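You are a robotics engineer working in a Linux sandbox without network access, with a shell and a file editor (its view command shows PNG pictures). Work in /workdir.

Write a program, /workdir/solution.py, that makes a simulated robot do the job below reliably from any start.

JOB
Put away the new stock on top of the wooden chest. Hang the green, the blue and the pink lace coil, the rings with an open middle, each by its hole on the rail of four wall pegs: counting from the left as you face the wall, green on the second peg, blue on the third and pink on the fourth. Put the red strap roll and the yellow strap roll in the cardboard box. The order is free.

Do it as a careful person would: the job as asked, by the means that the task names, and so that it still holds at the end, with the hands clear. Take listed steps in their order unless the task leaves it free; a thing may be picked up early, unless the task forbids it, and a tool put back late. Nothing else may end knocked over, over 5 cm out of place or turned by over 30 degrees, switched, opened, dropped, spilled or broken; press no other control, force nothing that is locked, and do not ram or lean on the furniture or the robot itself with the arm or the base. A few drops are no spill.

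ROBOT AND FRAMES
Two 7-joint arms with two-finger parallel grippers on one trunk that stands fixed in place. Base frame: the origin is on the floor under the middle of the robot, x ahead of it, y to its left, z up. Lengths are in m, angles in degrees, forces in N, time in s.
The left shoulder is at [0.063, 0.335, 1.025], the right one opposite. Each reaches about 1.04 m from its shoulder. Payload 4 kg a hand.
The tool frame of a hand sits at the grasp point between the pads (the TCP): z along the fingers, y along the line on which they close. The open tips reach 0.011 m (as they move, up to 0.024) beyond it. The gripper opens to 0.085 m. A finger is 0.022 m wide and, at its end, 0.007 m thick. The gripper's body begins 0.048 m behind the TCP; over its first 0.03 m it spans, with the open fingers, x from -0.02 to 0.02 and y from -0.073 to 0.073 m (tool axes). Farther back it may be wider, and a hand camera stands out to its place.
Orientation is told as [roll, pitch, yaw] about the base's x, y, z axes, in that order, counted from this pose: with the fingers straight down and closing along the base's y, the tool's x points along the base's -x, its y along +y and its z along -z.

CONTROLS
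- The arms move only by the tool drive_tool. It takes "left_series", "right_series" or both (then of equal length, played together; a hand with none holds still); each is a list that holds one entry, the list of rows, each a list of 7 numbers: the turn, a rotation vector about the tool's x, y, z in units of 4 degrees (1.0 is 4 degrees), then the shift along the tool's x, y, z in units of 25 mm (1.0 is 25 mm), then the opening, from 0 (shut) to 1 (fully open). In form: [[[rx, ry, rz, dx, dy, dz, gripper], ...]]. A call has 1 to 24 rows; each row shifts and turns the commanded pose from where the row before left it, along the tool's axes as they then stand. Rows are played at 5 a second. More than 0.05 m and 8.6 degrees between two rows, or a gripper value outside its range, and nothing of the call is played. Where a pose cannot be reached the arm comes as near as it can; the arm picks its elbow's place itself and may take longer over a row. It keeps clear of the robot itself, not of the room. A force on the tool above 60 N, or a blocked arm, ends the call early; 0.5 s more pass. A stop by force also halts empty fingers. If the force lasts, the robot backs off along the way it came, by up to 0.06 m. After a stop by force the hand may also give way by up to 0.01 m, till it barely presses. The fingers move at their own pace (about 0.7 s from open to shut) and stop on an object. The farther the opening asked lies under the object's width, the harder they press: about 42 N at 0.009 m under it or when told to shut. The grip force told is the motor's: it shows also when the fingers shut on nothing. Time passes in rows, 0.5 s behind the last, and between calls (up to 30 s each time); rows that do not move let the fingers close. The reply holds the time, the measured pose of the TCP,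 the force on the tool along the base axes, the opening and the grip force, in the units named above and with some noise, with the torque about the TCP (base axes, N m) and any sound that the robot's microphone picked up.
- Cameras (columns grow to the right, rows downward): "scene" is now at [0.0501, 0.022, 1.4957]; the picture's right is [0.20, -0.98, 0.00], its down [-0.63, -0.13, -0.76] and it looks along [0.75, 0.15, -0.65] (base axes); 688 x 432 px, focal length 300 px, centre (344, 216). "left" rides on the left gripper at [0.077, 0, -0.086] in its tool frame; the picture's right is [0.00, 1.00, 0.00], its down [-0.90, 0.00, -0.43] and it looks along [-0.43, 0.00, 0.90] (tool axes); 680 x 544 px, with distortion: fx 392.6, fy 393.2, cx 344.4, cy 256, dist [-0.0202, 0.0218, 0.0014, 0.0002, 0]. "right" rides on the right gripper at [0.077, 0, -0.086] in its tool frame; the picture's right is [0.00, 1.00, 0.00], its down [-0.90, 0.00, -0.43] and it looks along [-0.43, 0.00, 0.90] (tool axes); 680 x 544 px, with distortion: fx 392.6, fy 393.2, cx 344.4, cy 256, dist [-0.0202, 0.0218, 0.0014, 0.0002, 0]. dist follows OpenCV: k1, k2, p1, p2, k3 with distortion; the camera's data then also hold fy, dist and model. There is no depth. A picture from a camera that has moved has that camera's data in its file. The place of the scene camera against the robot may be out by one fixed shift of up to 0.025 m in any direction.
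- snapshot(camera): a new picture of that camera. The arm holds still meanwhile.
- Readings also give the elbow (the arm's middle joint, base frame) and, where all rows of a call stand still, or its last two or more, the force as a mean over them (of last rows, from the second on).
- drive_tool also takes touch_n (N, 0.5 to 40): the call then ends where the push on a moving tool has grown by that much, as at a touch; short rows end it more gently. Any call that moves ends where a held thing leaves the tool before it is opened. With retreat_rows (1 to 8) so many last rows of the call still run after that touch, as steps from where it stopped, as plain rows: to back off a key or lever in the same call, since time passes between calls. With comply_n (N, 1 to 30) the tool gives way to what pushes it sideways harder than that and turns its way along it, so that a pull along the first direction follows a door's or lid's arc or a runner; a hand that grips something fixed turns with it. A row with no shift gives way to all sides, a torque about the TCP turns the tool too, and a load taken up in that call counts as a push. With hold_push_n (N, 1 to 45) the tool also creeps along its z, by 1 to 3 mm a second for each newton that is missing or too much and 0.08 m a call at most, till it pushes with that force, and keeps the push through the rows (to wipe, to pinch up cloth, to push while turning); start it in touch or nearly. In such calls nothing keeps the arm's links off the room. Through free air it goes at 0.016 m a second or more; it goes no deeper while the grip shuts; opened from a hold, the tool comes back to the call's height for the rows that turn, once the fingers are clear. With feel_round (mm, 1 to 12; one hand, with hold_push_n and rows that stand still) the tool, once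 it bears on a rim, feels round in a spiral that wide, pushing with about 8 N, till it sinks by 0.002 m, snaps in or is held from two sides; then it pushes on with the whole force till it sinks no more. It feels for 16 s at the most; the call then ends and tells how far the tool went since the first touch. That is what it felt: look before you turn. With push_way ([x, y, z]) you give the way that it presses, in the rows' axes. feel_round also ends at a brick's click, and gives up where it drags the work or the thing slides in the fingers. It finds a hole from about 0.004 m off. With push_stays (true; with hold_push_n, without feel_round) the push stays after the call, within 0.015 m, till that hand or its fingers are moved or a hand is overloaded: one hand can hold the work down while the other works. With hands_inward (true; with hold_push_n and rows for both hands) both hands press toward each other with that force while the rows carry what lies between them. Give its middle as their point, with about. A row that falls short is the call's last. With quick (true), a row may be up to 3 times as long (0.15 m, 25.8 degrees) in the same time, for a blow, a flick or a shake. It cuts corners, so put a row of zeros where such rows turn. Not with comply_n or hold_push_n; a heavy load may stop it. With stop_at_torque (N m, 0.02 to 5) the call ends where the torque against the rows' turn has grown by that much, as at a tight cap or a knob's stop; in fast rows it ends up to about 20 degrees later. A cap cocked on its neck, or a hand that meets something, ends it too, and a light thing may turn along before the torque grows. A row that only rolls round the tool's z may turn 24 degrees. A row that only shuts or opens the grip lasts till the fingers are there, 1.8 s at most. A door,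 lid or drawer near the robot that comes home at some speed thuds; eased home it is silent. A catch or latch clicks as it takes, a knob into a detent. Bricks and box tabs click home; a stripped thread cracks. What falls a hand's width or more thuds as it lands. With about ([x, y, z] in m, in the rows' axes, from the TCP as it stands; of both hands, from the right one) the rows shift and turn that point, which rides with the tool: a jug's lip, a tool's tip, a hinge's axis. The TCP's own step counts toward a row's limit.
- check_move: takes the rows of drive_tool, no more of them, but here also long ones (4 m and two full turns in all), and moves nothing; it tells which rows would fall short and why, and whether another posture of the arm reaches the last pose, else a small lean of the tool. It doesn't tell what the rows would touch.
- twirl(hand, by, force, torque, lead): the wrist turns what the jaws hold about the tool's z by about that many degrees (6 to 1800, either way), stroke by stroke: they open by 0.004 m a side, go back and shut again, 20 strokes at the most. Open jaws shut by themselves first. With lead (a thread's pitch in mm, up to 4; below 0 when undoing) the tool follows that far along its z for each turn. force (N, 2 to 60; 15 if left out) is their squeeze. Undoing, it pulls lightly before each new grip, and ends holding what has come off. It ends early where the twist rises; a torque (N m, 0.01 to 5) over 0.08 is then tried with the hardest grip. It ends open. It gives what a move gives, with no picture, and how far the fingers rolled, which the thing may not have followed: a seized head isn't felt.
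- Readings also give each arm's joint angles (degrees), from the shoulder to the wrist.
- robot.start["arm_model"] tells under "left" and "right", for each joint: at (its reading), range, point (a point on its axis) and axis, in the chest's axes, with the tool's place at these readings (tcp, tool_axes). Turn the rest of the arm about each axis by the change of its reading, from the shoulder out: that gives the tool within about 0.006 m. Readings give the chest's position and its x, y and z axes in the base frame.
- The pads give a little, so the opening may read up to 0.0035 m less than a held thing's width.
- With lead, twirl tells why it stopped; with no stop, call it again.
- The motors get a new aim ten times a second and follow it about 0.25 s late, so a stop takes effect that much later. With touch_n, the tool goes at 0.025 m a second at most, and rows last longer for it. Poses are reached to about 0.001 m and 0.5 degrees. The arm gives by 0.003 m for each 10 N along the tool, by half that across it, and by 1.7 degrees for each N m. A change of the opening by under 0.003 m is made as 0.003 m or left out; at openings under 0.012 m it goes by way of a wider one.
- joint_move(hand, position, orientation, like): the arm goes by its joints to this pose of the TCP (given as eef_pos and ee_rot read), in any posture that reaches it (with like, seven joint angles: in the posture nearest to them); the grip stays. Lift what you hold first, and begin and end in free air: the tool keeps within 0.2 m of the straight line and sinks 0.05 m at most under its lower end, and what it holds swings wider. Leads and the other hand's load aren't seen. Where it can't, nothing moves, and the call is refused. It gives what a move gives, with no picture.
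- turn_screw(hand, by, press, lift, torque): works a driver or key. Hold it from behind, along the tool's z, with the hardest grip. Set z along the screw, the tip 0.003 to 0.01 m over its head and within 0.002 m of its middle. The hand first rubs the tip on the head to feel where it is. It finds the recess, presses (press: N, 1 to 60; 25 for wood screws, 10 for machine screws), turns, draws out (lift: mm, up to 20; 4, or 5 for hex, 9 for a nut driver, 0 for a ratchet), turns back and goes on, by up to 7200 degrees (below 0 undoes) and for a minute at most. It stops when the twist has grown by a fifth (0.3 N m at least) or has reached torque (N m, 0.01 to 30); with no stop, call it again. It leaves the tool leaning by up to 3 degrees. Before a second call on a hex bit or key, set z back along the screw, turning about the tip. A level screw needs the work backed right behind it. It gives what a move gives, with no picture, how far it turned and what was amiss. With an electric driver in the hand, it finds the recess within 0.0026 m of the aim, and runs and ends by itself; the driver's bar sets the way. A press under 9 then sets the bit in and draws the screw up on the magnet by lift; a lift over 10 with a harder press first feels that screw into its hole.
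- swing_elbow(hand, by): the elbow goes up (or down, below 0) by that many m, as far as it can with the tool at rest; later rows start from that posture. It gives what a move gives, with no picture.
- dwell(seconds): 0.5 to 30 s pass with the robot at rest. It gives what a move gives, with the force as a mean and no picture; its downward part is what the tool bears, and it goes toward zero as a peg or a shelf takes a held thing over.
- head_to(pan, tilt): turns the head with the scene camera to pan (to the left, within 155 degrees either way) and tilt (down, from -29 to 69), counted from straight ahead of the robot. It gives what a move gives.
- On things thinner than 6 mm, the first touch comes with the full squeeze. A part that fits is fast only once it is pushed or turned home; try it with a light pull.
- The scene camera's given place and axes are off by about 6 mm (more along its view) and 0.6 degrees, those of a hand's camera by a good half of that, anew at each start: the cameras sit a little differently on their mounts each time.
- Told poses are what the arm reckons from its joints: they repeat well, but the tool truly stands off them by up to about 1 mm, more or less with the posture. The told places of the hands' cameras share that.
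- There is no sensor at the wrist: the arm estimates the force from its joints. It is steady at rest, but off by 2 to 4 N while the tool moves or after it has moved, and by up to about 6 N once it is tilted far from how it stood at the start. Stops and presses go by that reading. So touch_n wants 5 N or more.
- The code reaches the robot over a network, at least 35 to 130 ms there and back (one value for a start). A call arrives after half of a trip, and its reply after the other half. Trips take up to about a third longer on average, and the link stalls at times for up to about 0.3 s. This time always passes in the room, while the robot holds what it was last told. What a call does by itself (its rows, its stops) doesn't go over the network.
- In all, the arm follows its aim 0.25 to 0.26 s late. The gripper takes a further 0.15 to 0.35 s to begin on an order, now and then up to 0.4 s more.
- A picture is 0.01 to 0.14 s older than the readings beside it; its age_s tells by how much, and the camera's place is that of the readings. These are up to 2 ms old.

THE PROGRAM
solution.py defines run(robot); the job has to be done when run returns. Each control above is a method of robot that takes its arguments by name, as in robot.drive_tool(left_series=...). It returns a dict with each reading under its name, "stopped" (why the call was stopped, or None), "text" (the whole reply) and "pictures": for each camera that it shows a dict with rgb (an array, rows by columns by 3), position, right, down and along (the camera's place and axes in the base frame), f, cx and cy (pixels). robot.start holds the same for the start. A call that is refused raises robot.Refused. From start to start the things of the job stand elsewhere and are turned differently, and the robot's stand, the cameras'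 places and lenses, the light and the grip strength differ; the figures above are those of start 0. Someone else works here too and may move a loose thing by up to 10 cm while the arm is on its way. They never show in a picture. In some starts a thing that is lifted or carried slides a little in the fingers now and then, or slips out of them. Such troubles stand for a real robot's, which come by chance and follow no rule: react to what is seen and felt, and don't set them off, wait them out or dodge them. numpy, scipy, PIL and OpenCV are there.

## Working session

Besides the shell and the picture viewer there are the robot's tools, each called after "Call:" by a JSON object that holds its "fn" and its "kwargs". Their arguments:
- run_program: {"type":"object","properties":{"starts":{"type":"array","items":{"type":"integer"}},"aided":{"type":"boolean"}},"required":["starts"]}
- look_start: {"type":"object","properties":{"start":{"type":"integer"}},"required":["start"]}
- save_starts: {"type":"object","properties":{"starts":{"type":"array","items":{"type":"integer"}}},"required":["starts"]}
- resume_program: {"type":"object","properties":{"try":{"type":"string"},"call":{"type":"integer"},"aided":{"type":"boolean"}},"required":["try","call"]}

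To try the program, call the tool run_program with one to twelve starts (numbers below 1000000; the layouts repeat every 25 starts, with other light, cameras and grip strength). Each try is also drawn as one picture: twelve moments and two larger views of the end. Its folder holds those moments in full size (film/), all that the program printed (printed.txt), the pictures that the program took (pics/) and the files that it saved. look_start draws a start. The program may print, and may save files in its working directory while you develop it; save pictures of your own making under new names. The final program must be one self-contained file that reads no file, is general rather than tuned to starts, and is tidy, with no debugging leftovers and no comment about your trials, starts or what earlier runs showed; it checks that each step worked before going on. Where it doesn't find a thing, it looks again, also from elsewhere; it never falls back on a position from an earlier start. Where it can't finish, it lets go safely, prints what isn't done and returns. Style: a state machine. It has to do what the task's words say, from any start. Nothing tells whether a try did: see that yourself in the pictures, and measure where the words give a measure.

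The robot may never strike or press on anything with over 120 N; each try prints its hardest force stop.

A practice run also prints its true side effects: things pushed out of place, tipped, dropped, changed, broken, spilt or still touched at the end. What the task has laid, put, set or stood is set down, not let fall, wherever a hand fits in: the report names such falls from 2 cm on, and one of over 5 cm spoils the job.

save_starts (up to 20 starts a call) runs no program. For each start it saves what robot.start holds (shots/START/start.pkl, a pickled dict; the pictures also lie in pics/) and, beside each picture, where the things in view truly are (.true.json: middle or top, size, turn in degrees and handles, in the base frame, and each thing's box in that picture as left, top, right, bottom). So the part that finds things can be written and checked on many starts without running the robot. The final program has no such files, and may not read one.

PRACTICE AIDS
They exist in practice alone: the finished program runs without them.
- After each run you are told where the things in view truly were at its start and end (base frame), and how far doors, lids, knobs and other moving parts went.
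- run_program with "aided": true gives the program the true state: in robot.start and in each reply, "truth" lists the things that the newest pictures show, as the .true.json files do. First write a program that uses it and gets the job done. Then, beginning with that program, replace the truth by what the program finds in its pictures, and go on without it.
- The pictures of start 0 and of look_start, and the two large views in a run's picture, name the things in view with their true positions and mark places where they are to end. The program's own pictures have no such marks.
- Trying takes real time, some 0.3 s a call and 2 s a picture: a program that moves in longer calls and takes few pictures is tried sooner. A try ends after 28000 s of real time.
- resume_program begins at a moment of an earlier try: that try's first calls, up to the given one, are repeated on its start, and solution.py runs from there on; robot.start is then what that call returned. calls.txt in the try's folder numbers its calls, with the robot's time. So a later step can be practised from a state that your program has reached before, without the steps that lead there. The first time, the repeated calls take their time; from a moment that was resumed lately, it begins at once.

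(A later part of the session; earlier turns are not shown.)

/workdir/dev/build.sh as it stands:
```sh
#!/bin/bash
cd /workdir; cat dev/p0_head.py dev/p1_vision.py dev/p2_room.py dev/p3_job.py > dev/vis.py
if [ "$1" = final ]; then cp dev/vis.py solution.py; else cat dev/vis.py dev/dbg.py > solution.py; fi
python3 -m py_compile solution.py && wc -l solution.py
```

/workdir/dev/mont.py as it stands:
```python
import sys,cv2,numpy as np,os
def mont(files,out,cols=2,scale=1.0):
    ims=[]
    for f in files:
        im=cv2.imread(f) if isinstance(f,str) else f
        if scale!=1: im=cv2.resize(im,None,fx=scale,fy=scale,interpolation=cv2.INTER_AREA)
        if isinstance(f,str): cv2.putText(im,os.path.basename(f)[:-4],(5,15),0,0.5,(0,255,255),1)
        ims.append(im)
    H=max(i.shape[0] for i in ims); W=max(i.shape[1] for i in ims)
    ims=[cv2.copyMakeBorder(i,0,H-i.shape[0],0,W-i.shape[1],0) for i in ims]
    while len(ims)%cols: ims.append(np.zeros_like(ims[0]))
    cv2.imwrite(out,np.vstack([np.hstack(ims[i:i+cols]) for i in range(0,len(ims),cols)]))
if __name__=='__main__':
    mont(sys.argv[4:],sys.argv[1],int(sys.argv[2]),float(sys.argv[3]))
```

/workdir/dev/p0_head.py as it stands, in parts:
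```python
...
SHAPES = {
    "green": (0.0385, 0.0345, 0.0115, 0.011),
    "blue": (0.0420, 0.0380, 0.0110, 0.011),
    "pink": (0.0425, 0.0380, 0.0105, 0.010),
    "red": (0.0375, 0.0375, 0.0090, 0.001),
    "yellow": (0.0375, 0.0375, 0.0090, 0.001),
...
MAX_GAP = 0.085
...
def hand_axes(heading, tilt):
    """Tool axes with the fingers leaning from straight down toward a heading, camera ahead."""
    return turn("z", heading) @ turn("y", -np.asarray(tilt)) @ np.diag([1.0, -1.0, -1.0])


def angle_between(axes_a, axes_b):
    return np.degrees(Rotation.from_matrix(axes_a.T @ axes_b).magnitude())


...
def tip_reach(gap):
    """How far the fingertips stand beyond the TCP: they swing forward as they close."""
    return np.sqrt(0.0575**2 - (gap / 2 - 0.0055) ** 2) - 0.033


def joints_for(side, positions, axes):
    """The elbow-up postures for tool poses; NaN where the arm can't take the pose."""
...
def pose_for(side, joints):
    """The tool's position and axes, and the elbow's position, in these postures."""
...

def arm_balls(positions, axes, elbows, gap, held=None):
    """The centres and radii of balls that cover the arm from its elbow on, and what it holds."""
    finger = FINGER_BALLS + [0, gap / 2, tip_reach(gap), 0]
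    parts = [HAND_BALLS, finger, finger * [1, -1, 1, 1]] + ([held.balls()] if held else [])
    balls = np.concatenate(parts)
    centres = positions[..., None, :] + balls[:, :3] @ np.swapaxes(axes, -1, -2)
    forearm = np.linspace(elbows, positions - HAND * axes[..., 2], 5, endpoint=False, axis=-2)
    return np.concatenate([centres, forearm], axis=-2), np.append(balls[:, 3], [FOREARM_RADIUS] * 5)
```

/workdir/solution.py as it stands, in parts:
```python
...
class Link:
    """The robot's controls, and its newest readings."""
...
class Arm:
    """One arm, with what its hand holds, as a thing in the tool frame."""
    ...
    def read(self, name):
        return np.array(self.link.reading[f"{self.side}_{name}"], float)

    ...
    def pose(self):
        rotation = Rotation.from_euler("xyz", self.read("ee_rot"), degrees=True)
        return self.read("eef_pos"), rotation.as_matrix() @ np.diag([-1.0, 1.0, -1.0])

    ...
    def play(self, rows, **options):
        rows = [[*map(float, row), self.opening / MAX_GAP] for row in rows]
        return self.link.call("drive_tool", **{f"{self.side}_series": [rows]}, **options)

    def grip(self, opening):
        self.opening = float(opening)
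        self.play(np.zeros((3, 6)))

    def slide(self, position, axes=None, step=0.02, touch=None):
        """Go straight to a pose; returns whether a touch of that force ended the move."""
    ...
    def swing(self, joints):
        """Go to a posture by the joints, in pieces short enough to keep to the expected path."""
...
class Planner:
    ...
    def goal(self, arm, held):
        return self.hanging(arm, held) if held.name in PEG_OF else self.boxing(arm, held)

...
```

View /workdir/runs/010_start4/film.png

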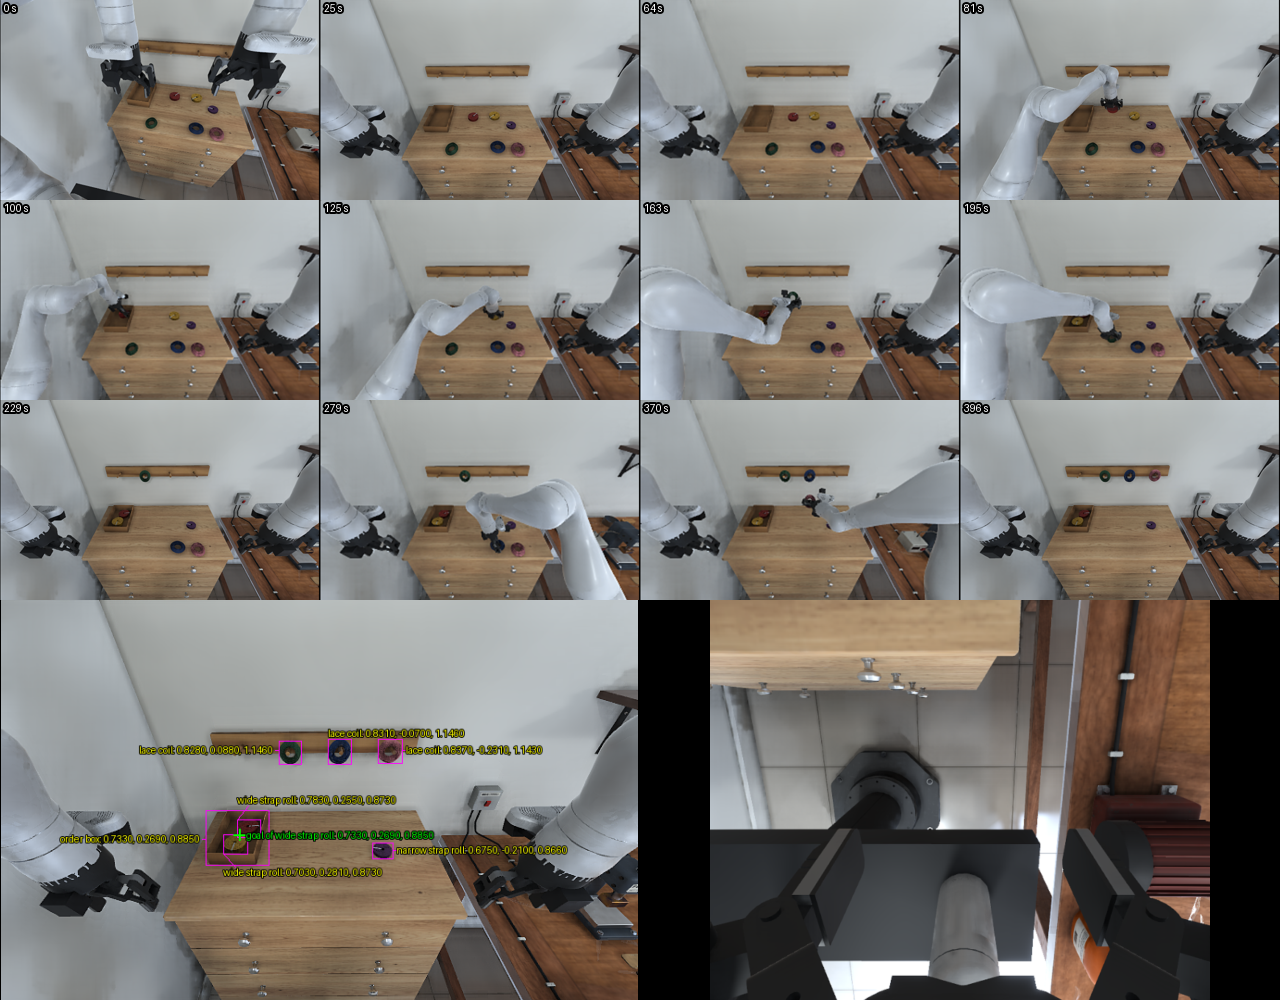

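```bash
cd /workdir; grep -E '^  #(89|9[0-4]|10[89]|11[0-2]|14[7-9]|15[0-2]|17[2-9]|18[0-9]|19[0-9]) ' runs/010_start4/log.txt | grep -v snapshot | sed 's/ F .* gap/ gap/' | cut -c1-150; ls -la --time-style=full-iso runs/010_start4/pics | awk '{print $7,$9}' | grep png | sed -n '1p;4p;10p;30p;$p'; ls -la --time-style=full-iso runs/010_start4/*.txt; python3 dev/mont.py /tmp/m.png 4 0.7 runs/010_start4/pics/{034_left,043_left,070_scene,075_left,087_left,115_left,129_right,157_right}.png
```

```text
  #89 157.4 drive l p [0.4981, 0.1533, 0.9596] rpy [0.1, 20.1, 159.8] q [22, 15, 0, 110, 0, 34, -2] gap 0.0688 
  #90 160.4 joint l p [0.6217, 0.0485, 0.9913] rpy [8.3, 51.3, 165.6] q [28, 23, 1, 112, -10, -8, 1] gap 0.0688 
  #91 163.3 joint l p [0.686, 0.0392, 1.0724] rpy [26.6, 80.7, -168.0] q [33, 31, 0, 115, -22, -50, 7] gap 0.0688 
  #92 163.3 joint l p [0.686, 0.0392, 1.0724] rpy [26.6, 80.7, -168.0] q [33, 31, 0, 115, -22, -50, 7] gap 0.0688 
  #93 166.4 joint l p [0.6492, -0.0018, 0.9994] rpy [7.3, 55.7, 161.5] q [30, 28, 0, 107, -13, -11, 7] gap 0.0688 
  #94 169.1 joint l p [0.5746, 0.0435, 0.9644] rpy [-0.1, 29.3, 150.1] q [29, 24, 0, 98, -1, 27, 2] gap 0.0688 
  #108 195.9 drive l p [0.5755, 0.0423, 0.9588] rpy [-0.2, 19.8, 155.2] q [29, 29, -1, 87, 3, 43, -7] gap 0.0673 
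  #109 199.0 joint l p [0.6563, -0.0537, 0.9802] rpy [12.3, 50.6, 163.2] q [32, 32, 0, 98, -2, -2, -7] gap 0.0673 
  #110 202.1 joint l p [0.7023, -0.0217, 1.0606] rpy [38.9, 79.1, -159.5] q [35, 36, 0, 107, -22, -47, 5] gap 0.0673 
  #111 205.1 joint l p [0.654, 0.0898, 1.166] rpy [179.8, 68.5, -0.2] q [39, 40, 1, 118, -35, -93, 12] gap 0.0673 
  #112 206.4 joint l p [0.7339, 0.09, 1.1653] rpy [-180.0, 68.6, 0.0] q [32, 44, 1, 105, -29, -84, 14] gap 0.0673 
  #147 282.6 drive r p [0.5197, -0.0999, 0.9568] rpy [0.1, 20.0, 95.1] q [36, 39, 0, 70, 16, 81, -125] gap 0.0753 
  #148 285.9 joint r p [0.5608, 0.0565, 0.9365] rpy [-20.4, 2.5, 131.8] q [38, 35, 0, 81, 1, 42, -86] gap 0.0753 
  #149 288.7 joint r p [0.6132, 0.1404, 1.0162] rpy [-49.3, 21.3, 148.5] q [39, 31, 0, 92, -10, 3, -51] gap 0.0753 
  #150 291.9 joint r p [0.6584, 0.0895, 1.1376] rpy [-73.3, 57.3, 129.5] q [42, 28, 0, 103, -28, -36, -10] gap 0.0707 
  #151 294.6 joint r p [0.6338, -0.069, 1.2495] rpy [-179.5, 75.1, 0.2] q [44, 24, 0, 114, -44, -74, 27] gap 0.0707 
  #152 296.1 joint r p [0.7347, -0.0691, 1.1694] rpy [178.9, 74.7, -1.4] q [35, 40, 1, 103, -35, -75, 19] gap 0.0707 
  #172 331.7 drive r p [0.4889, -0.2103, 0.9569] rpy [0.2, 19.8, 170.0] q [21, 13, -2, 112, 18, 38, -45] gap 0.0753 
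  #173 333.9 joint r p [0.5731, -0.1426, 0.985] rpy [-8.8, 37.0, 176.5] q [33, 16, 10, 113, 20, 14, -42] gap 0.0403 stopped (right hand): the held thi
  #174 337.4 joint r p [0.5774, 0.0116, 0.9632] rpy [-0.1, 17.8, 179.9] q [39, 36, 1, 73, 12, 56, -44] gap 0.0 
  #175 340.9 drive r p [0.5761, 0.0112, 0.8906] rpy [-0.1, 17.8, 179.9] q [40, 40, 2, 80, 13, 46, -46] gap 0.0 
  #176 343.6 drive r p [0.5759, 0.0113, 0.8852] rpy [-0.1, 17.7, 179.9] q [40, 40, 2, 80, 13, 45, -47] gap 0.0 stopped in row 10 (right hand): the for
  #177 345.5 drive r p [0.5757, 0.0115, 0.8853] rpy [0.0, 17.7, 179.9] q [40, 40, 2, 80, 13, 45, -47] gap 0.0853 
  #178 346.9 drive r p [0.5771, 0.011, 0.9632] rpy [-0.1, 17.7, 179.8] q [39, 36, 1, 73, 12, 56, -44] gap 0.0853 
  #179 349.9 joint r p [0.3296, -0.33, 1.1003] rpy [0.1, 10.2, 179.9] q [0, -13, 0, 108, 0, 74, 0] gap 0.0853 
  #181 354.7 joint r p [0.5907, -0.0869, 0.9571] rpy [0.0, 19.8, 155.1] q [33, 33, 0, 80, 19, 57, -67] gap 0.0853 
  #183 355.9 drive r p [0.5898, -0.0848, 0.9583] rpy [0.0, 20.1, 150.0] q [35, 34, 2, 78, 19, 59, -72] gap 0.0853 
  #185 360.2 drive r p [0.5903, -0.085, 0.8767] rpy [0.2, 20.3, 150.1] q [36, 40, 4, 84, 20, 48, -76] gap 0.0853 
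  #187 362.3 drive r p [0.5902, -0.0848, 0.8771] rpy [-0.1, 20.1, 150.0] q [36, 40, 4, 84, 20, 48, -76] gap 0.0753 
  #188 363.8 drive r p [0.5902, -0.0857, 0.9566] rpy [-0.1, 20.1, 150.0] q [35, 34, 3, 78, 18, 59, -72] gap 0.0753 
  #189 367.0 joint r p [0.6477, -0.02, 0.953] rpy [-25.4, 30.7, 162.0] q [30, 31, 1, 95, 6, 14, -45] gap 0.0753 
  #190 370.0 joint r p [0.6933, -0.0689, 1.0431] rpy [-46.3, 60.0, 149.6] q [25, 28, 2, 113, -5, -31, -20] gap 0.0753 
  #191 373.0 joint r p [0.6565, -0.228, 1.1701] rpy [179.6, 80.5, -0.7] q [20, 25, 1, 130, -19, -76, 7] gap 0.0744 
  #192 374.4 joint r p [0.7367, -0.2279, 1.1703] rpy [-179.9, 80.6, -0.2] q [16, 31, 1, 116, -16, -68, 8] gap 0.0744 
  #194 378.9 drive r p [0.8205, -0.228, 1.1586] rpy [-179.9, 80.6, -0.2] q [14, 39, 2, 101, -14, -60, 8] gap 0.0744 
  #196 383.6 drive r p [0.8201, -0.2276, 1.1448] rpy [-179.9, 80.6, -0.2] q [14, 40, 2, 101, -14, -62, 7] gap 0.0744 stopped in row 19 (right hand): t
  #197 385.1 drive r p [0.8201, -0.2276, 1.1448] rpy [-180.0, 80.6, -0.2] q [14, 40, 2, 101, -14, -62, 7] gap 0.0849 
  #198 386.7 drive r p [0.7357, -0.228, 1.1572] rpy [-180.0, 80.6, -0.2] q [16, 32, 1, 117, -16, -70, 7] gap 0.0849 
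  #199 389.9 joint r p [0.7028, -0.2377, 1.1108] rpy [-9.5, 69.5, 175.7] q [9, 17, -1, 114, -11, -21, 5] gap 0.0849 
00:00:00.000000000 000_left.png
00:00:00.000000000 004_left.png
00:00:00.000000000 024_right.png
00:00:00.000000000 088_left.png
00:00:00.000000000 234_scene.png
-rw-r--r-- 1 agent agent  4335 1970-01-01 00:00:00.000000000 +0000 runs/010_start4/calls.txt
-rw-r--r-- 1 agent agent 49702 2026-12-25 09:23:17.566802548 +0000 runs/010_start4/log.txt
-rw-r--r-- 1 agent agent   279 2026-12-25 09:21:26.954798736 +0000 runs/010_start4/printed.txt[ WARN:0@0.025] global loadsave.cpp:275 findDecoder imread_('runs/010_start4/pics/034_left.png'): can't open/read file: check file path/integrity
Traceback (most recent call last):
  File "/workdir/dev/mont.py", line 14, in <module>
    mont(sys.argv[4:],sys.argv[1],int(sys.argv[2]),float(sys.argv[3]))
    ~~~~^^^^^^^^^^^^^^^^^^^^^^^^^^^^^^^^^^^^^^^^^^^^^^^^^^^^^^^^^^^^^^
  File "/workdir/dev/mont.py", line 6, in mont
    if scale!=1: im=cv2.resize(im,None,fx=scale,fy=scale,interpolation=cv2.INTER_AREA)
                    ~~~~~~~~~~^^^^^^^^^^^^^^^^^^^^^^^^^^^^^^^^^^^^^^^^^^^^^^^^^^^^^^^^
cv2.error: OpenCV(4.12.0) /io/opencv/modules/imgproc/src/resize.cpp:4208: error: (-215:Assertion failed) !ssize.empty() in function 'resize'
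```

View /tmp/m.png

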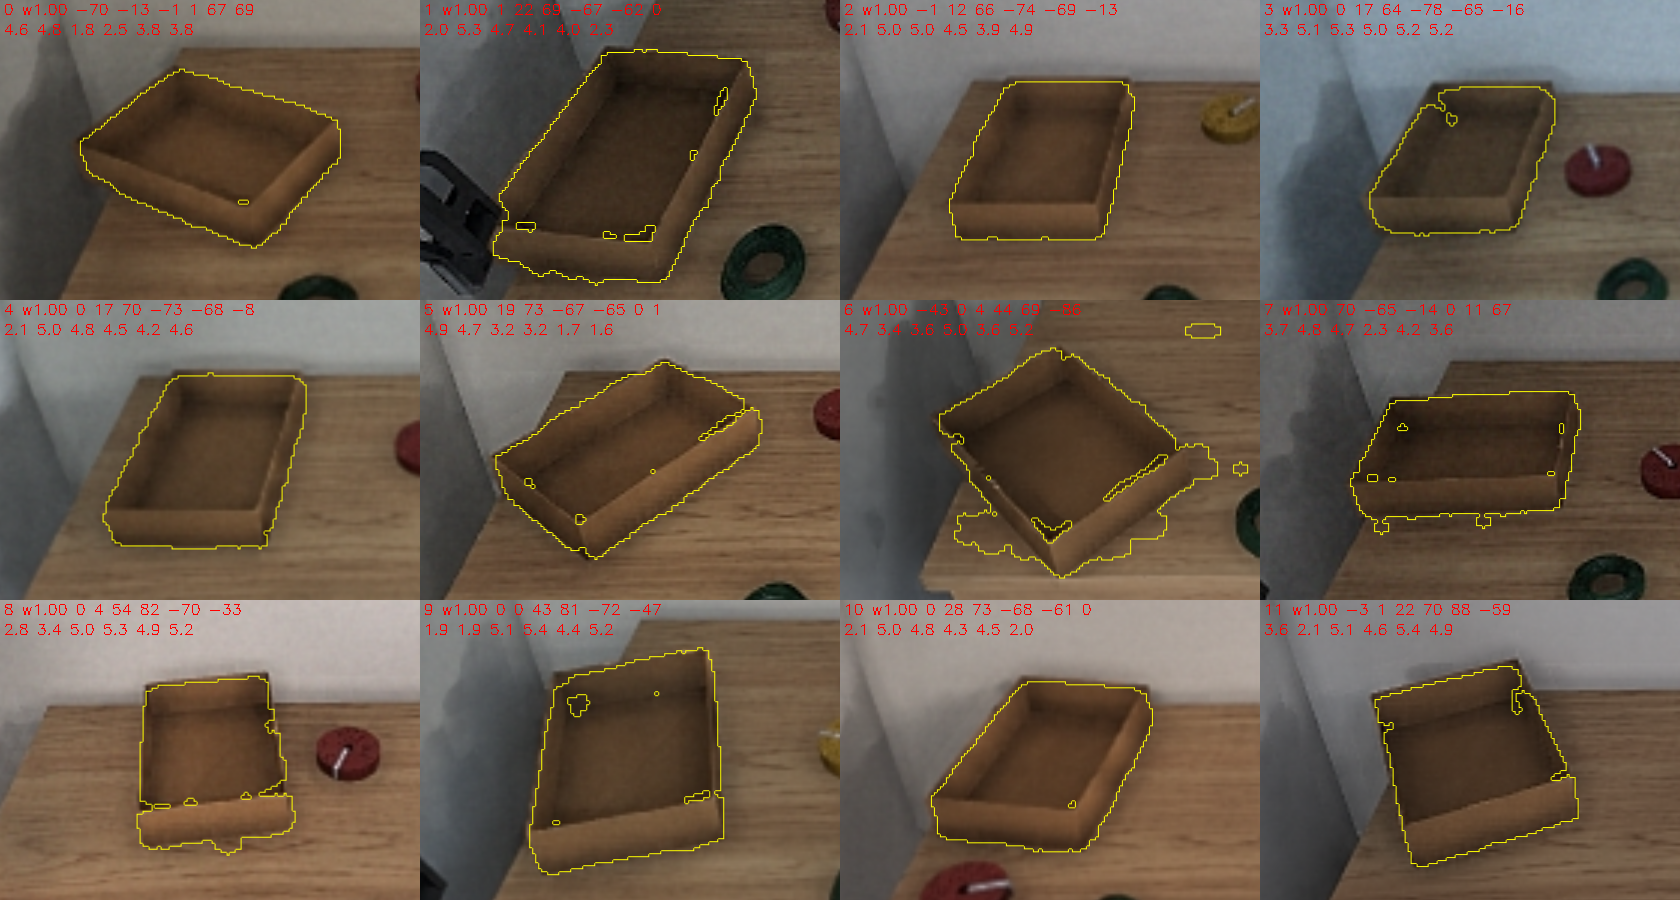

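```bash
cd /workdir; cat > dev/pics.py <<'E'
import sys,re,glob; sys.path.insert(0,'/workdir/dev')
def pic_files(run):
    calls=[int(m[1]) for l in open(f'/workdir/runs/{run}/log.txt') if (m:=re.match(r'  #(\d+) snapshot',l))]
    fs=[f for f in sorted(glob.glob(f'/workdir/runs/{run}/pics/*.png'),key=lambda f:int(f.split('/')[-1].split('_')[0])) if not f.split('/')[-1].startswith('000')]
    return dict(zip(calls,fs))
if __name__=='__main__':
    from mont import mont
    import cv2
    P=pic_files(sys.argv[1]); ims=[]
    for c in sys.argv[4:]:
        im=cv2.imread(P[int(c)]); cv2.putText(im,'#'+c,(5,25),0,0.9,(0,255,255),2); ims.append(im)
    mont(ims,'/tmp/m.png',int(sys.argv[2]),float(sys.argv[3]))
E
python3 dev/pics.py 010_start4 4 0.65 34 43 70 75 87 115 129 157
python3 - <<'E'
s=open('/workdir/dev/p0_head.py').read()
s=s.replace('''def arm_balls(''','''def straight_path(side, start, goal, count):
    """Postures in which the tool goes straight while the wrist's joints turn evenly."""
    joints = np.linspace(start, goal, count)
    line = np.linspace(*pose_for(side, joints[[0, -1]])[0], count)
    nudges = np.eye(7)[[0, 1, 3]]
    for _ in range(6):
        positions = pose_for(side, joints)[0]
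        slopes = pose_for(side, joints[:, None] + nudges)[0] - positions[:, None]
        stiffness = slopes @ np.swapaxes(slopes, 1, 2) + 0.002**2 * np.eye(3)
        joints += np.linalg.solve(stiffness, slopes @ (line - positions)[..., None])[..., 0] @ nudges
    return joints


def arm_balls(''')
open('/workdir/dev/p0_head.py','w').write(s)
E
dev/build.sh; cat >> solution.py <<'E'
def follow(arm, goal):
    start = arm.read("joint angles")
    P, A, _ = pose_for(arm.side, straight_path(arm.side, start, goal, 20))
    n = int(19 * max(np.linalg.norm(np.diff(P, axis=0), axis=1).max() / 0.035, max(angle_between(a, b) for a, b in itertools.pairwise(A)) / 7)) + 2
    Q = straight_path(arm.side, start, goal, n); P, A, _ = pose_for(arm.side, Q)
    P[0], A[0] = arm.pose
    rows = [[*Rotation.from_matrix(A[k].T @ A[k + 1]).as_rotvec(degrees=True) / 4, *((P[k + 1] - P[k]) @ A[k] / 0.025)] for k in range(n - 1)]
    t = arm.link.reading["clock"]
    for k in range(0, len(rows), 24): arm.play(rows[k:k + 24])
    print(arm.side[0], n, "%.1fs" % (arm.link.reading["clock"] - t), "err %.1f %.1f" % (np.linalg.norm(arm.pose[0] - P[-1]) * 1e3, angle_between(arm.pose[1], A[-1])), goal.astype(int), (arm.read("joint angles") - goal).astype(int), file=OUT, flush=True)
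OUT = open("out.txt", "w")
def run(robot):
    link = Link(robot); L, R = Arm(link, "left"), Arm(link, "right")
    for a in (L, R): a.swing(joints_for(a.side, *a.park_pose))
    park = lambda a: joints_for(a.side, *a.park_pose)
    for a, p, h, t, q in ((L, (0.5, 0.15), -20, 20, (0.72, 0.09)), (L, (0.55, 0.1), 80, 0, (0.72, 0.09)), (L, (0.55, -0.05), -70, 30, (0.72, -0.07)), (R, (0.52, -0.1), -85, 20, (0.72, -0.07)), (R, (0.55, 0.0), 75, 10, (0.72, -0.07)), (R, (0.5, -0.2), 0, 0, (0.72, -0.23)), (R, (0.6, -0.25), 55, 20, (0.72, -0.23))):
        try:
            follow(a, joints_for(a.side, np.array([*p, 0.98]), hand_axes(h, t)))
            follow(a, joints_for(a.side, np.array([*q, 1.17]), hand_axes(0, 82 + t)))
            follow(a, park(a))
        except Setback as e: print(e, file=OUT)
        a.swing(park(a))
    for a, name, c, yaw in ((L, "green", (0.501, 0.153), -9), (R, "blue", (0.511, -0.103), 96), (R, "pink", (0.494, -0.211), -18)):
        ax = hand_axes(yaw, 0); w = 2 * SHAPES[name][1]
        follow(a, joints_for(a.side, np.array([*c, 0.96]), ax))
        for h in (1, 4, 7, 10, 13, 16):
            a.slide(np.array([*c, 0.86 + h / 1000 + tip_reach(w - 0.002)]), ax, step=0.01); a.grip(0)
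            print(name, h, "tip %.1f" % ((a.pose[0][2] - tip_reach(a.gap) - 0.86) * 1e3), a.gap, a.read("grip_force"), a.read("contact_force"), a.read("wrist_torque"), file=OUT, flush=True)
            a.grip(MAX_GAP)
        a.slide(np.array([*c, 0.97]), ax); follow(a, park(a))
E
```

```text
1389 solution.py
```

Call:
{"fn": "run_program", "kwargs": {"starts": [4], "aided": true}}

```text
start 4: the program crashed; ended at 146 s after 47 calls; force stops 0; side effects: stock coil green is still touched; picture: runs/011_start4/film.png
truly, at the start (base frame, m): lace coil middle [0.511, -0.103, 0.871], turned 96.0 degrees; third coil peg top [0.835, -0.07, 1.162], turned -90.0 degrees; lace coil middle [0.501, 0.153, 0.871], turned 171.0 degrees; second coil peg top [0.835, 0.09, 1.162], turned -90.0 degrees; lace coil middle [0.494, -0.211, 0.871], turned 162.0 degrees; fourth coil peg top [0.835, -0.23, 1.162], turned -90.0 degrees; wide strap roll middle [0.753, 0.043, 0.869], turned -40.0 degrees; order box middle [0.733, 0.269, 0.885], turned 178.0 degrees; wide strap roll middle [0.763, -0.107, 0.869], turned 131.0 degrees
truly, at the end (base frame, m): lace coil middle [0.511, -0.103, 0.871], turned 96.0 degrees; third coil peg top [0.835, -0.07, 1.162], turned -90.0 degrees; lace coil middle [0.505, 0.166, 0.871], turned 162.0 degrees; second coil peg top [0.835, 0.09, 1.162], turned -90.0 degrees; lace coil middle [0.494, -0.211, 0.871], turned 162.0 degrees; fourth coil peg top [0.835, -0.23, 1.162], turned -90.0 degrees; wide strap roll middle [0.753, 0.043, 0.869], turned -40.0 degrees; order box middle [0.733, 0.269, 0.885], turned 178.0 degrees; wide strap roll middle [0.763, -0.107, 0.869], turned 131.0 degrees; top stock chest drawer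 middle [0.607, 0.01, 0.732], slid to 0.0 (shut 0.0, open 0.343); second stock chest drawer middle [0.606, 0.01, 0.553], slid to 0.0 (shut 0.0, open 0.343); narrow strap roll middle [0.675, -0.21, 0.866], turned 78.0 degrees
truly, parts that move: top stock chest drawer slides from 0 (shut) to 343 (open) mm: 0 at the start, 0 to 0 on the way, 0 at the end; second stock chest drawer slides from 0 (shut) to 343 (open) mm: 0 at the start, 0 to 0 on the way, 0 at the end
Traceback (most recent call last):
  File "solution.py", line 1416, in run
    a.slide(np.array([*c, 0.86 + h / 1000 + tip_reach(w - 0.002)]), ax, step=0.01); a.grip(0)
    ~~~~~~~^^^^^^^^^^^^^^^^^^^^^^^^^^^^^^^^^^^^^^^^^^^^^^^^^^^^^^^^^^^^^^^^^^^^^^^
  File "solution.py", line 748, in slide
    self.check_arrival(position, axes)
    ~~~~~~~~~~~~~~~~~~^^^^^^^^^^^^^^^^
  File "solution.py", line 769, in check_arrival
    raise Setback(f"the {self.side} arm fell short")
<run_path>.Setback: the left arm fell short
```

```bash
cd /workdir; cat runs/011_start4/out.txt
```

```text
l 9 2.9s err 2.1 0.3 [ 22  13   0 107   1  38  -3] [-10   0 -12   0   5   0  -4]
l 17 3.9s err 1.3 0.3 [ 33  36   0 108 -34 -72  19] [11  0 16  0 -1  5 -7]
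l 22 4.8s err 1.5 0.4 [  0 -13   0 108   0  74   0] [-2  0 -1  0  0  0  1]
l 15 3.3s err 1.7 0.7 [  25   34    0   70    0   74 -105] [0 0 0 0 0 0 0]
l 23 5.8s err 1.0 0.5 [ 34  25   0 102 -54 -42  40] [ 42  13  67   1  30  24 -54]
l 26 6.3s err 2.0 0.4 [  0 -13   0 108   0  74   0] [ 52  -5  35   0  13   2 -18]
l 16 3.6s err 2.6 0.4 [ 28  30   0  85 -28  44  59] [-10   1 -16   0  12  -2  -9]
l 23 5.2s err 1.2 0.2 [ 46  52   0  84 -43 -80  30] [ 1  0  2  0  0  1 -1]
l 29 7.5s err 2.2 0.2 [  0 -13   0 108   0  74   0] [-2  0 -2  0  0  0  0]
r 17 3.8s err 1.3 0.3 [  36   38    0   67   16   85 -124] [0 0 0 0 0 0 0]
r 29 7.1s err 1.5 0.7 [ 36  37   0 106 -37 -72  21] [ 40  18  68   1   3  29 -45]
r 34 8.2s err 2.7 0.6 [  0 -13   0 108   0  74   0] [17 -1 13  1  3  0 -5]
r 17 3.9s err 2.7 0.3 [30 36  0 68 -7 68 47] [ -8   1 -16   0  10   0  -6]
r 18 4.2s err 1.5 0.2 [ 36  31   0 104 -44 -57  29] [ 9  0 13  0  0  4 -6]
r 21 4.6s err 1.3 0.2 [  0 -13   0 108   0  74   0] [0 0 0 0 0 0 0]
r 9 2.9s err 0.9 0.4 [ 16  23   0  88   0  67 -16] [-4  0 -6  0  2  0 -1]
r 17 4.5s err 1.9 0.2 [ 15  18   0 113 -26 -36  19] [ 17   0  22   0   7   2 -11]
r 17 3.8s err 1.3 0.6 [  0 -13   0 108   0  74   0] [ 9  0  7  0  2  0 -2]
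r 10 2.4s err 1.8 0.5 [  0  27   0  86 -19  56  65] [-3  0 -5  0  3  0 -2]
r 18 4.0s err 1.9 0.2 [ 15  31   0 119 -15 -74   7] [-13   1 -17   0   0  -2   9]
r 23 5.0s err 1.0 0.5 [  0 -13   0 108   0  74   0] [ 5  0  4  0  1  0 -1]
l 10 2.3s err 1.6 0.2 [ 21  26   0  87   0  65 -12] [-5  0 -8  0  4  0 -3]
green 1 tip 1.5 0.0685 42.0 [ 1.5 -0.2  0.8] [0.12 0.21 0.  ]
green 4 tip 6.0 0.0667 41.4 [ 1.2 -0.9  3.5] [ 0.    0.28 -0.09]
green 7 tip 19.7 0.0412 32.9 [-2.2 -3.2 30.8] [ 0.67  0.51 -0.14]
```

View /tmp/m.png

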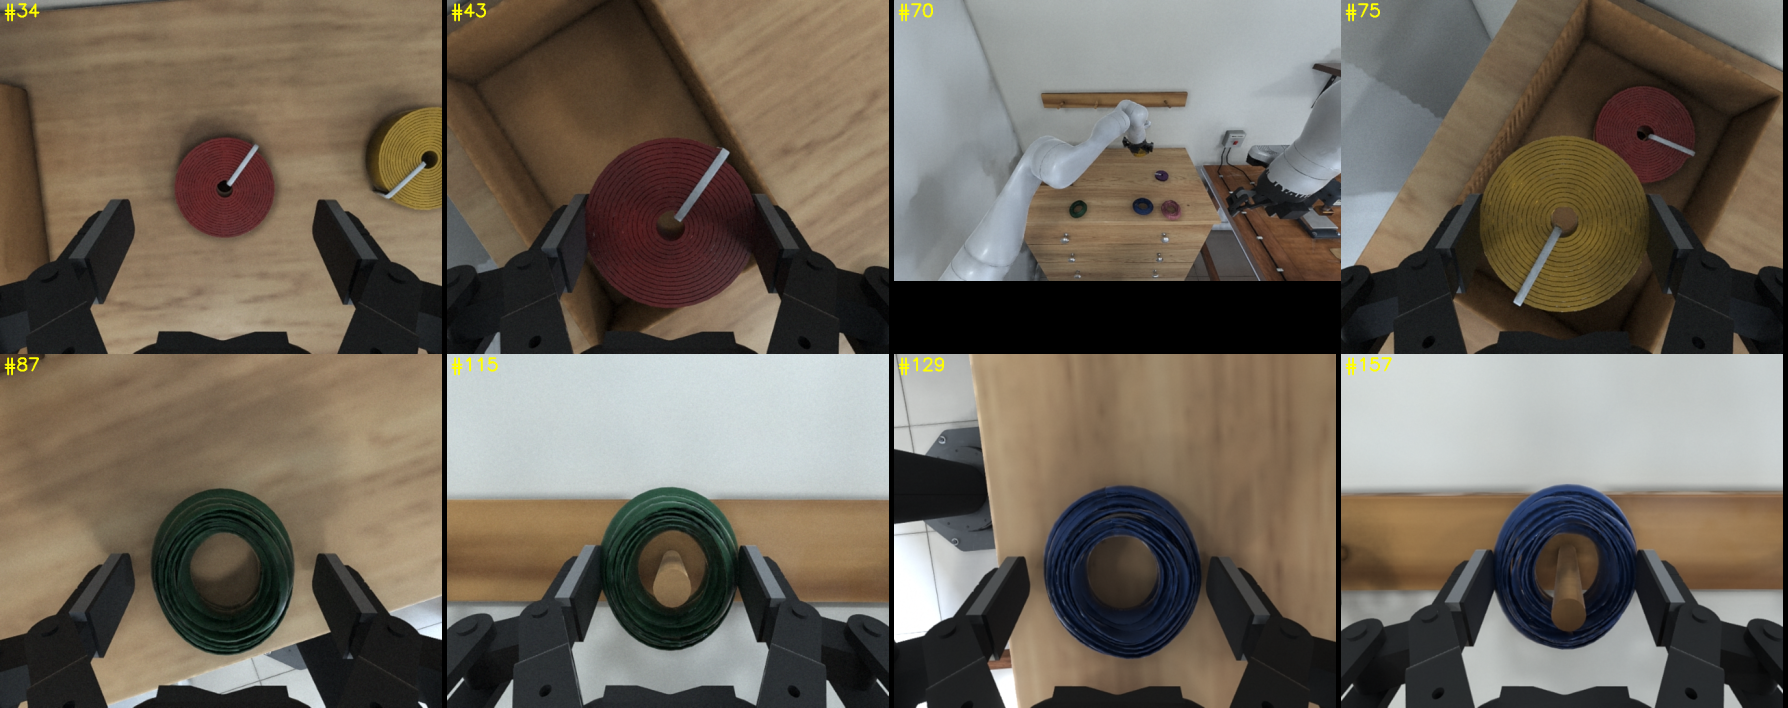

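```bash
cd /workdir && cat dev/build.sh && wc -l dev/p*.py dev/dbg.py && cat dev/p0_head.py
```

```text
#!/bin/bash
cd /workdir; cat dev/p0_head.py dev/p1_vision.py dev/p2_room.py dev/p3_job.py > dev/vis.py
if [ "$1" = final ]; then cp dev/vis.py solution.py; else cat dev/vis.py dev/dbg.py > solution.py; fi
python3 -m py_compile solution.py && wc -l solution.py
  223 dev/p0_head.py
  296 dev/p1_vision.py
  447 dev/p2_room.py
  358 dev/p3_job.py
   12 dev/pics.py
   65 dev/dbg.py
 1401 total
"""Hang three lace coils on their wall pegs and put two strap rolls in the box.

Job is a state machine. It measures the chest's top and the pegs, and then
handles one thing at a time: survey, aim, grasp, and then hang it, box it or set
it down where a better grasp can be had. What is done is read from pictures.

Lengths are in metres, angles in degrees and forces in newtons.
"""

import itertools
from collections import Counter
from dataclasses import dataclass, replace
from enum import Enum, auto

import cv2
import numpy as np
from scipy.ndimage import map_coordinates
from scipy.spatial.transform import Rotation

# ------------------------------------------------------------------- the job

PEG_OF = {"green": 1, "blue": 2, "pink": 3}  # counted from 0, from the left
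ROLLS = ("red", "yellow")
STOCK = (*ROLLS, *PEG_OF)

# Half length, half width, half height and edge rounding of each thing.
SHAPES = {
    "green": (0.0385, 0.0345, 0.0115, 0.011),
    "blue": (0.0420, 0.0380, 0.0110, 0.011),
    "pink": (0.0425, 0.0380, 0.0105, 0.010),
    "red": (0.0375, 0.0375, 0.0090, 0.001),
    "yellow": (0.0375, 0.0375, 0.0090, 0.001),
    "purple": (0.0310, 0.0310, 0.0060, 0.001),
    "box": (0.1100, 0.0750, 0.0250, 0.0),
}
HOLE_RADIUS = 0.016
CARDBOARD = 0.003  # thickness of the box's walls and floor
CHEST_DEPTH, CHEST_WIDTH = 0.45, 0.80
ELBOW_ROOM = 0.13  # how far the arms may go beyond the chest's ends

PEG_COUNT = 4
PEG_RADIUS = 0.0055
PEG_REACH = 0.107  # from the wall to a peg's tip
PEG_RISE = 8.0

# Colours as (log R/G, log G/B), counted from the colour of the chest's wood.
TINTS = {
    "wood": (0.0, 0.0),
    "grey": (-0.22, -0.25),
    "box": (0.11, 0.11),
    "green": (-0.62, -0.01),
    "blue": (-0.49, -0.72),
    "pink": (0.27, -0.37),
    "red": (0.64, -0.25),
    "yellow": (0.04, 0.57),
    "purple": (0.15, -0.70),
}

# ----------------------------------------------------------------- the robot

SIDES = {"left": 1, "right": -1}
SHOULDER = np.array([0.06, 0.33, 1.0246])
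UPPER_ARM, FOREARM, HAND = 0.4208, 0.3143, 0.3095
JOINT_LOW = np.array([-170, -120, -170, 14, -170, -115, -170])
JOINT_HIGH = np.array([170, 120, 170, 140, 170, 115, 170])
MAX_GAP = 0.085
FINGER_HALF_WIDTH = 0.011
CAMERA_IN_TOOL = np.array([0.077, 0.0, -0.086])
CAMERA_AXES = np.array([[0.0, -0.903, -0.430], [1.0, 0.0, 0.0], [0.0, -0.430, 0.903]])

# Balls (x, y, z, radius) that cover the hand and the wrist, in the tool frame.
HAND_BALLS = np.array(
    [(0, y, z, 0.023) for y in (-0.052, -0.026, 0, 0.026, 0.052) for z in (-0.064, -0.088)]
    + [(0.052, y, -0.148, 0.032) for y in (-0.025, 0.025)]
    + [(0.081, 0, -0.103, 0.027), (-0.033, 0, -0.105, 0.031)]
    + [(0, 0, z, 0.050) for z in (-0.125, -0.165, -0.205)]
    + [(0, 0, -0.255, 0.065), (0, 0, -HAND, 0.080)]
)
# Balls that cover a finger, counted from the middle of the inner edge of its tip.
FINGER_BALLS = np.array(
    [(x, 0.004, z, 0.005) for x in (-0.006, 0.006) for z in (-0.005, -0.013, -0.021, -0.030)]
    + [(0, 0.007, -0.022, 0.008), (0, 0.005, -0.040, 0.014), (0, 0.014, -0.055, 0.016)]
)
FOREARM_RADIUS = 0.06

UP = np.array([0.0, 0.0, 1.0])

# --------------------------------------------------------------- how to work

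GUARD, GENTLE = 9, 5  # the force that ends a brisk move, and a slow one
HOVER = 0.08  # how high a hand stays over the pose in which it takes or leaves a thing
DESCENT = np.outer((0, 0.3, 0.6, 1), HOVER * UP)
TILTS = (0, 10, 20, 30, 40, 50)
TIGHT, ROOMY = 0.0015, 0.012  # the least and the wished-for clearance
RELAY_COST = 12
THREADED = 0.043  # how far beyond the peg's tip a coil is hung
STAND_OFF = 0.085  # how far back from there the hand lines up
DETOURS = np.array([[0, 0, 0.07], [-0.08, 0, 0], [-0.1, 0, 0.08], [-0.2, 0, 0.1]])
MISFIT = 0.0038  # the worst match of an outline that still counts as the thing
MAX_TRIES, MAX_SETBACKS = 8, 30

# Places to look from; the later ones serve when the first has not been enough.
OVERVIEWS = ((0.45, 0.25, 55), (0.42, 0.18, 60), (0.48, 0.2, 50))  # ahead, aside, tilt
PEG_VIEWS = ((0.35, 0.305), (0.32, 0.31), (0.37, 0.29))  # back and up from the rail
SEARCH_VIEWS = ((0.45, 0.22, 0.46, 55), (0.27, 0.2, 0.42, 45))  # back, aside, up, tilt


class Setback(Exception):
    """A step did not work out."""


# ------------------------------------------------------------------ geometry


def unit(v):
    return v / np.linalg.norm(v, axis=-1, keepdims=True)


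def turn(axis, degrees):
    """Rotation matrices about one of the axes "x", "y" or "z"."""
    vectors = np.multiply.outer(np.radians(degrees), np.eye(3)["xyz".index(axis)])
    matrices = Rotation.from_rotvec(vectors.reshape(-1, 3)).as_matrix()
    return matrices.reshape(*np.shape(degrees), 3, 3)


def hand_axes(heading, tilt):
    """Tool axes with the fingers leaning from straight down toward a heading, camera ahead."""
    return turn("z", heading) @ turn("y", -np.asarray(tilt)) @ np.diag([1.0, -1.0, -1.0])


def angle_between(axes_a, axes_b):
    return np.degrees(Rotation.from_matrix(axes_a.T @ axes_b).magnitude())


def bearing(v):
    return np.degrees(np.arctan2(v[..., 1], v[..., 0]))


def grid(*ranges):
    """Every combination of the values, one to a row."""
    return np.array(list(itertools.product(*ranges)), float)


def on_plane(origin, rays, point, normal=UP):
    """Where rays from an origin meet a plane."""
    return origin + rays * ((point - origin) @ normal / (rays @ normal))[..., None]


def crossing(origins, rays, within):
    """The point where most of the rays meet, or None if no two of them do."""
    origins, rays = np.array(origins), np.array(rays)
    while len(rays) >= 2:
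        across = np.eye(3) - rays[:, :, None] * rays[:, None, :]
        pull = np.einsum("nij,nj->i", across, origins)
        point = np.linalg.lstsq(across.sum(axis=0), pull, rcond=None)[0]
        misses = np.linalg.norm(np.cross(point - origins, rays), axis=1)
        if misses.max() < within:
            return point
        origins, rays = (np.delete(v, misses.argmax(), axis=0) for v in (origins, rays))
    return None


def tip_reach(gap):
    """How far the fingertips stand beyond the TCP: they swing forward as they close."""
    return np.sqrt(0.0575**2 - (gap / 2 - 0.0055) ** 2) - 0.033


def joints_for(side, positions, axes):
    """The elbow-up postures for tool poses; NaN where the arm can't take the pose."""
    sign = SIDES[side]
    span = positions - HAND * axes[..., 2] - SHOULDER * [1, sign, 1]
    length = np.linalg.norm(span, axis=-1)
    cosine = (length**2 - UPPER_ARM**2 - FOREARM**2) / (2 * UPPER_ARM * FOREARM)
    bend = np.arccos(np.clip(cosine, -1, 1))
    sag = np.arctan2(FOREARM * np.sin(bend), UPPER_ARM + FOREARM * np.cos(bend))
    lift, bend = np.degrees(np.arccos(span[..., 2] / length) - sag), np.degrees(bend)
    forearm = turn("z", bearing(span)) @ turn("y", lift + bend)
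    wrist = np.swapaxes(forearm, -1, -2) @ axes @ np.diag([-1.0, -1.0, 1.0])
    twist = (bearing(wrist[..., 2]) + 90) % 180 - 90
    wrist = turn("z", -twist) @ wrist
    pitch = np.degrees(np.arctan2(wrist[..., 0, 2], wrist[..., 2, 2]))
    roll = np.degrees(np.arctan2(wrist[..., 1, 0], wrist[..., 1, 1]))
    joints = [-sign * bearing(span), lift, 0 * lift, bend, sign * twist, pitch, sign * roll]
    joints = np.stack(joints, axis=-1)
    allowed = ((joints > JOINT_LOW) & (joints < JOINT_HIGH)).all(axis=-1, keepdims=True)
    return np.where(allowed, joints, np.nan)


def pose_for(side, joints):
    """The tool's position and axes, and the elbow's position, in these postures."""
    sign = SIDES[side]
    q = np.moveaxis(joints, -1, 0)
    upper = turn("z", -sign * q[0]) @ turn("y", q[1])
    fore = upper @ turn("z", sign * q[2]) @ turn("y", q[3])
    hand = fore @ turn("z", sign * q[4]) @ turn("y", q[5]) @ turn("z", sign * q[6])
    elbow = SHOULDER * [1, sign, 1] + UPPER_ARM * upper[..., 2]
    position = elbow + FOREARM * fore[..., 2] + HAND * hand[..., 2]
    return position, hand @ np.diag([-1.0, -1.0, 1.0]), elbow


def straight_path(side, start, goal, count):
    """Postures in which the tool goes straight while the wrist's joints turn evenly."""
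    joints = np.linspace(start, goal, count)
    line = np.linspace(*pose_for(side, joints[[0, -1]])[0], count)
    nudges = np.eye(7)[[0, 1, 3]]
    for _ in range(6):
        positions = pose_for(side, joints)[0]
        slopes = pose_for(side, joints[:, None] + nudges)[0] - positions[:, None]
        stiffness = slopes @ np.swapaxes(slopes, 1, 2) + 0.002**2 * np.eye(3)
        joints += np.linalg.solve(stiffness, slopes @ (line - positions)[..., None])[..., 0] @ nudges
    return joints


def arm_balls(positions, axes, elbows, gap, held=None):
    """The centres and radii of balls that cover the arm from its elbow on, and what it holds."""
    finger = FINGER_BALLS + [0, gap / 2, tip_reach(gap), 0]
    parts = [HAND_BALLS, finger, finger * [1, -1, 1, 1]] + ([held.balls()] if held else [])
    balls = np.concatenate(parts)
    centres = positions[..., None, :] + balls[:, :3] @ np.swapaxes(axes, -1, -2)
    forearm = np.linspace(elbows, positions - HAND * axes[..., 2], 5, endpoint=False, axis=-2)
    return np.concatenate([centres, forearm], axis=-2), np.append(balls[:, 3], [FOREARM_RADIUS] * 5)
```

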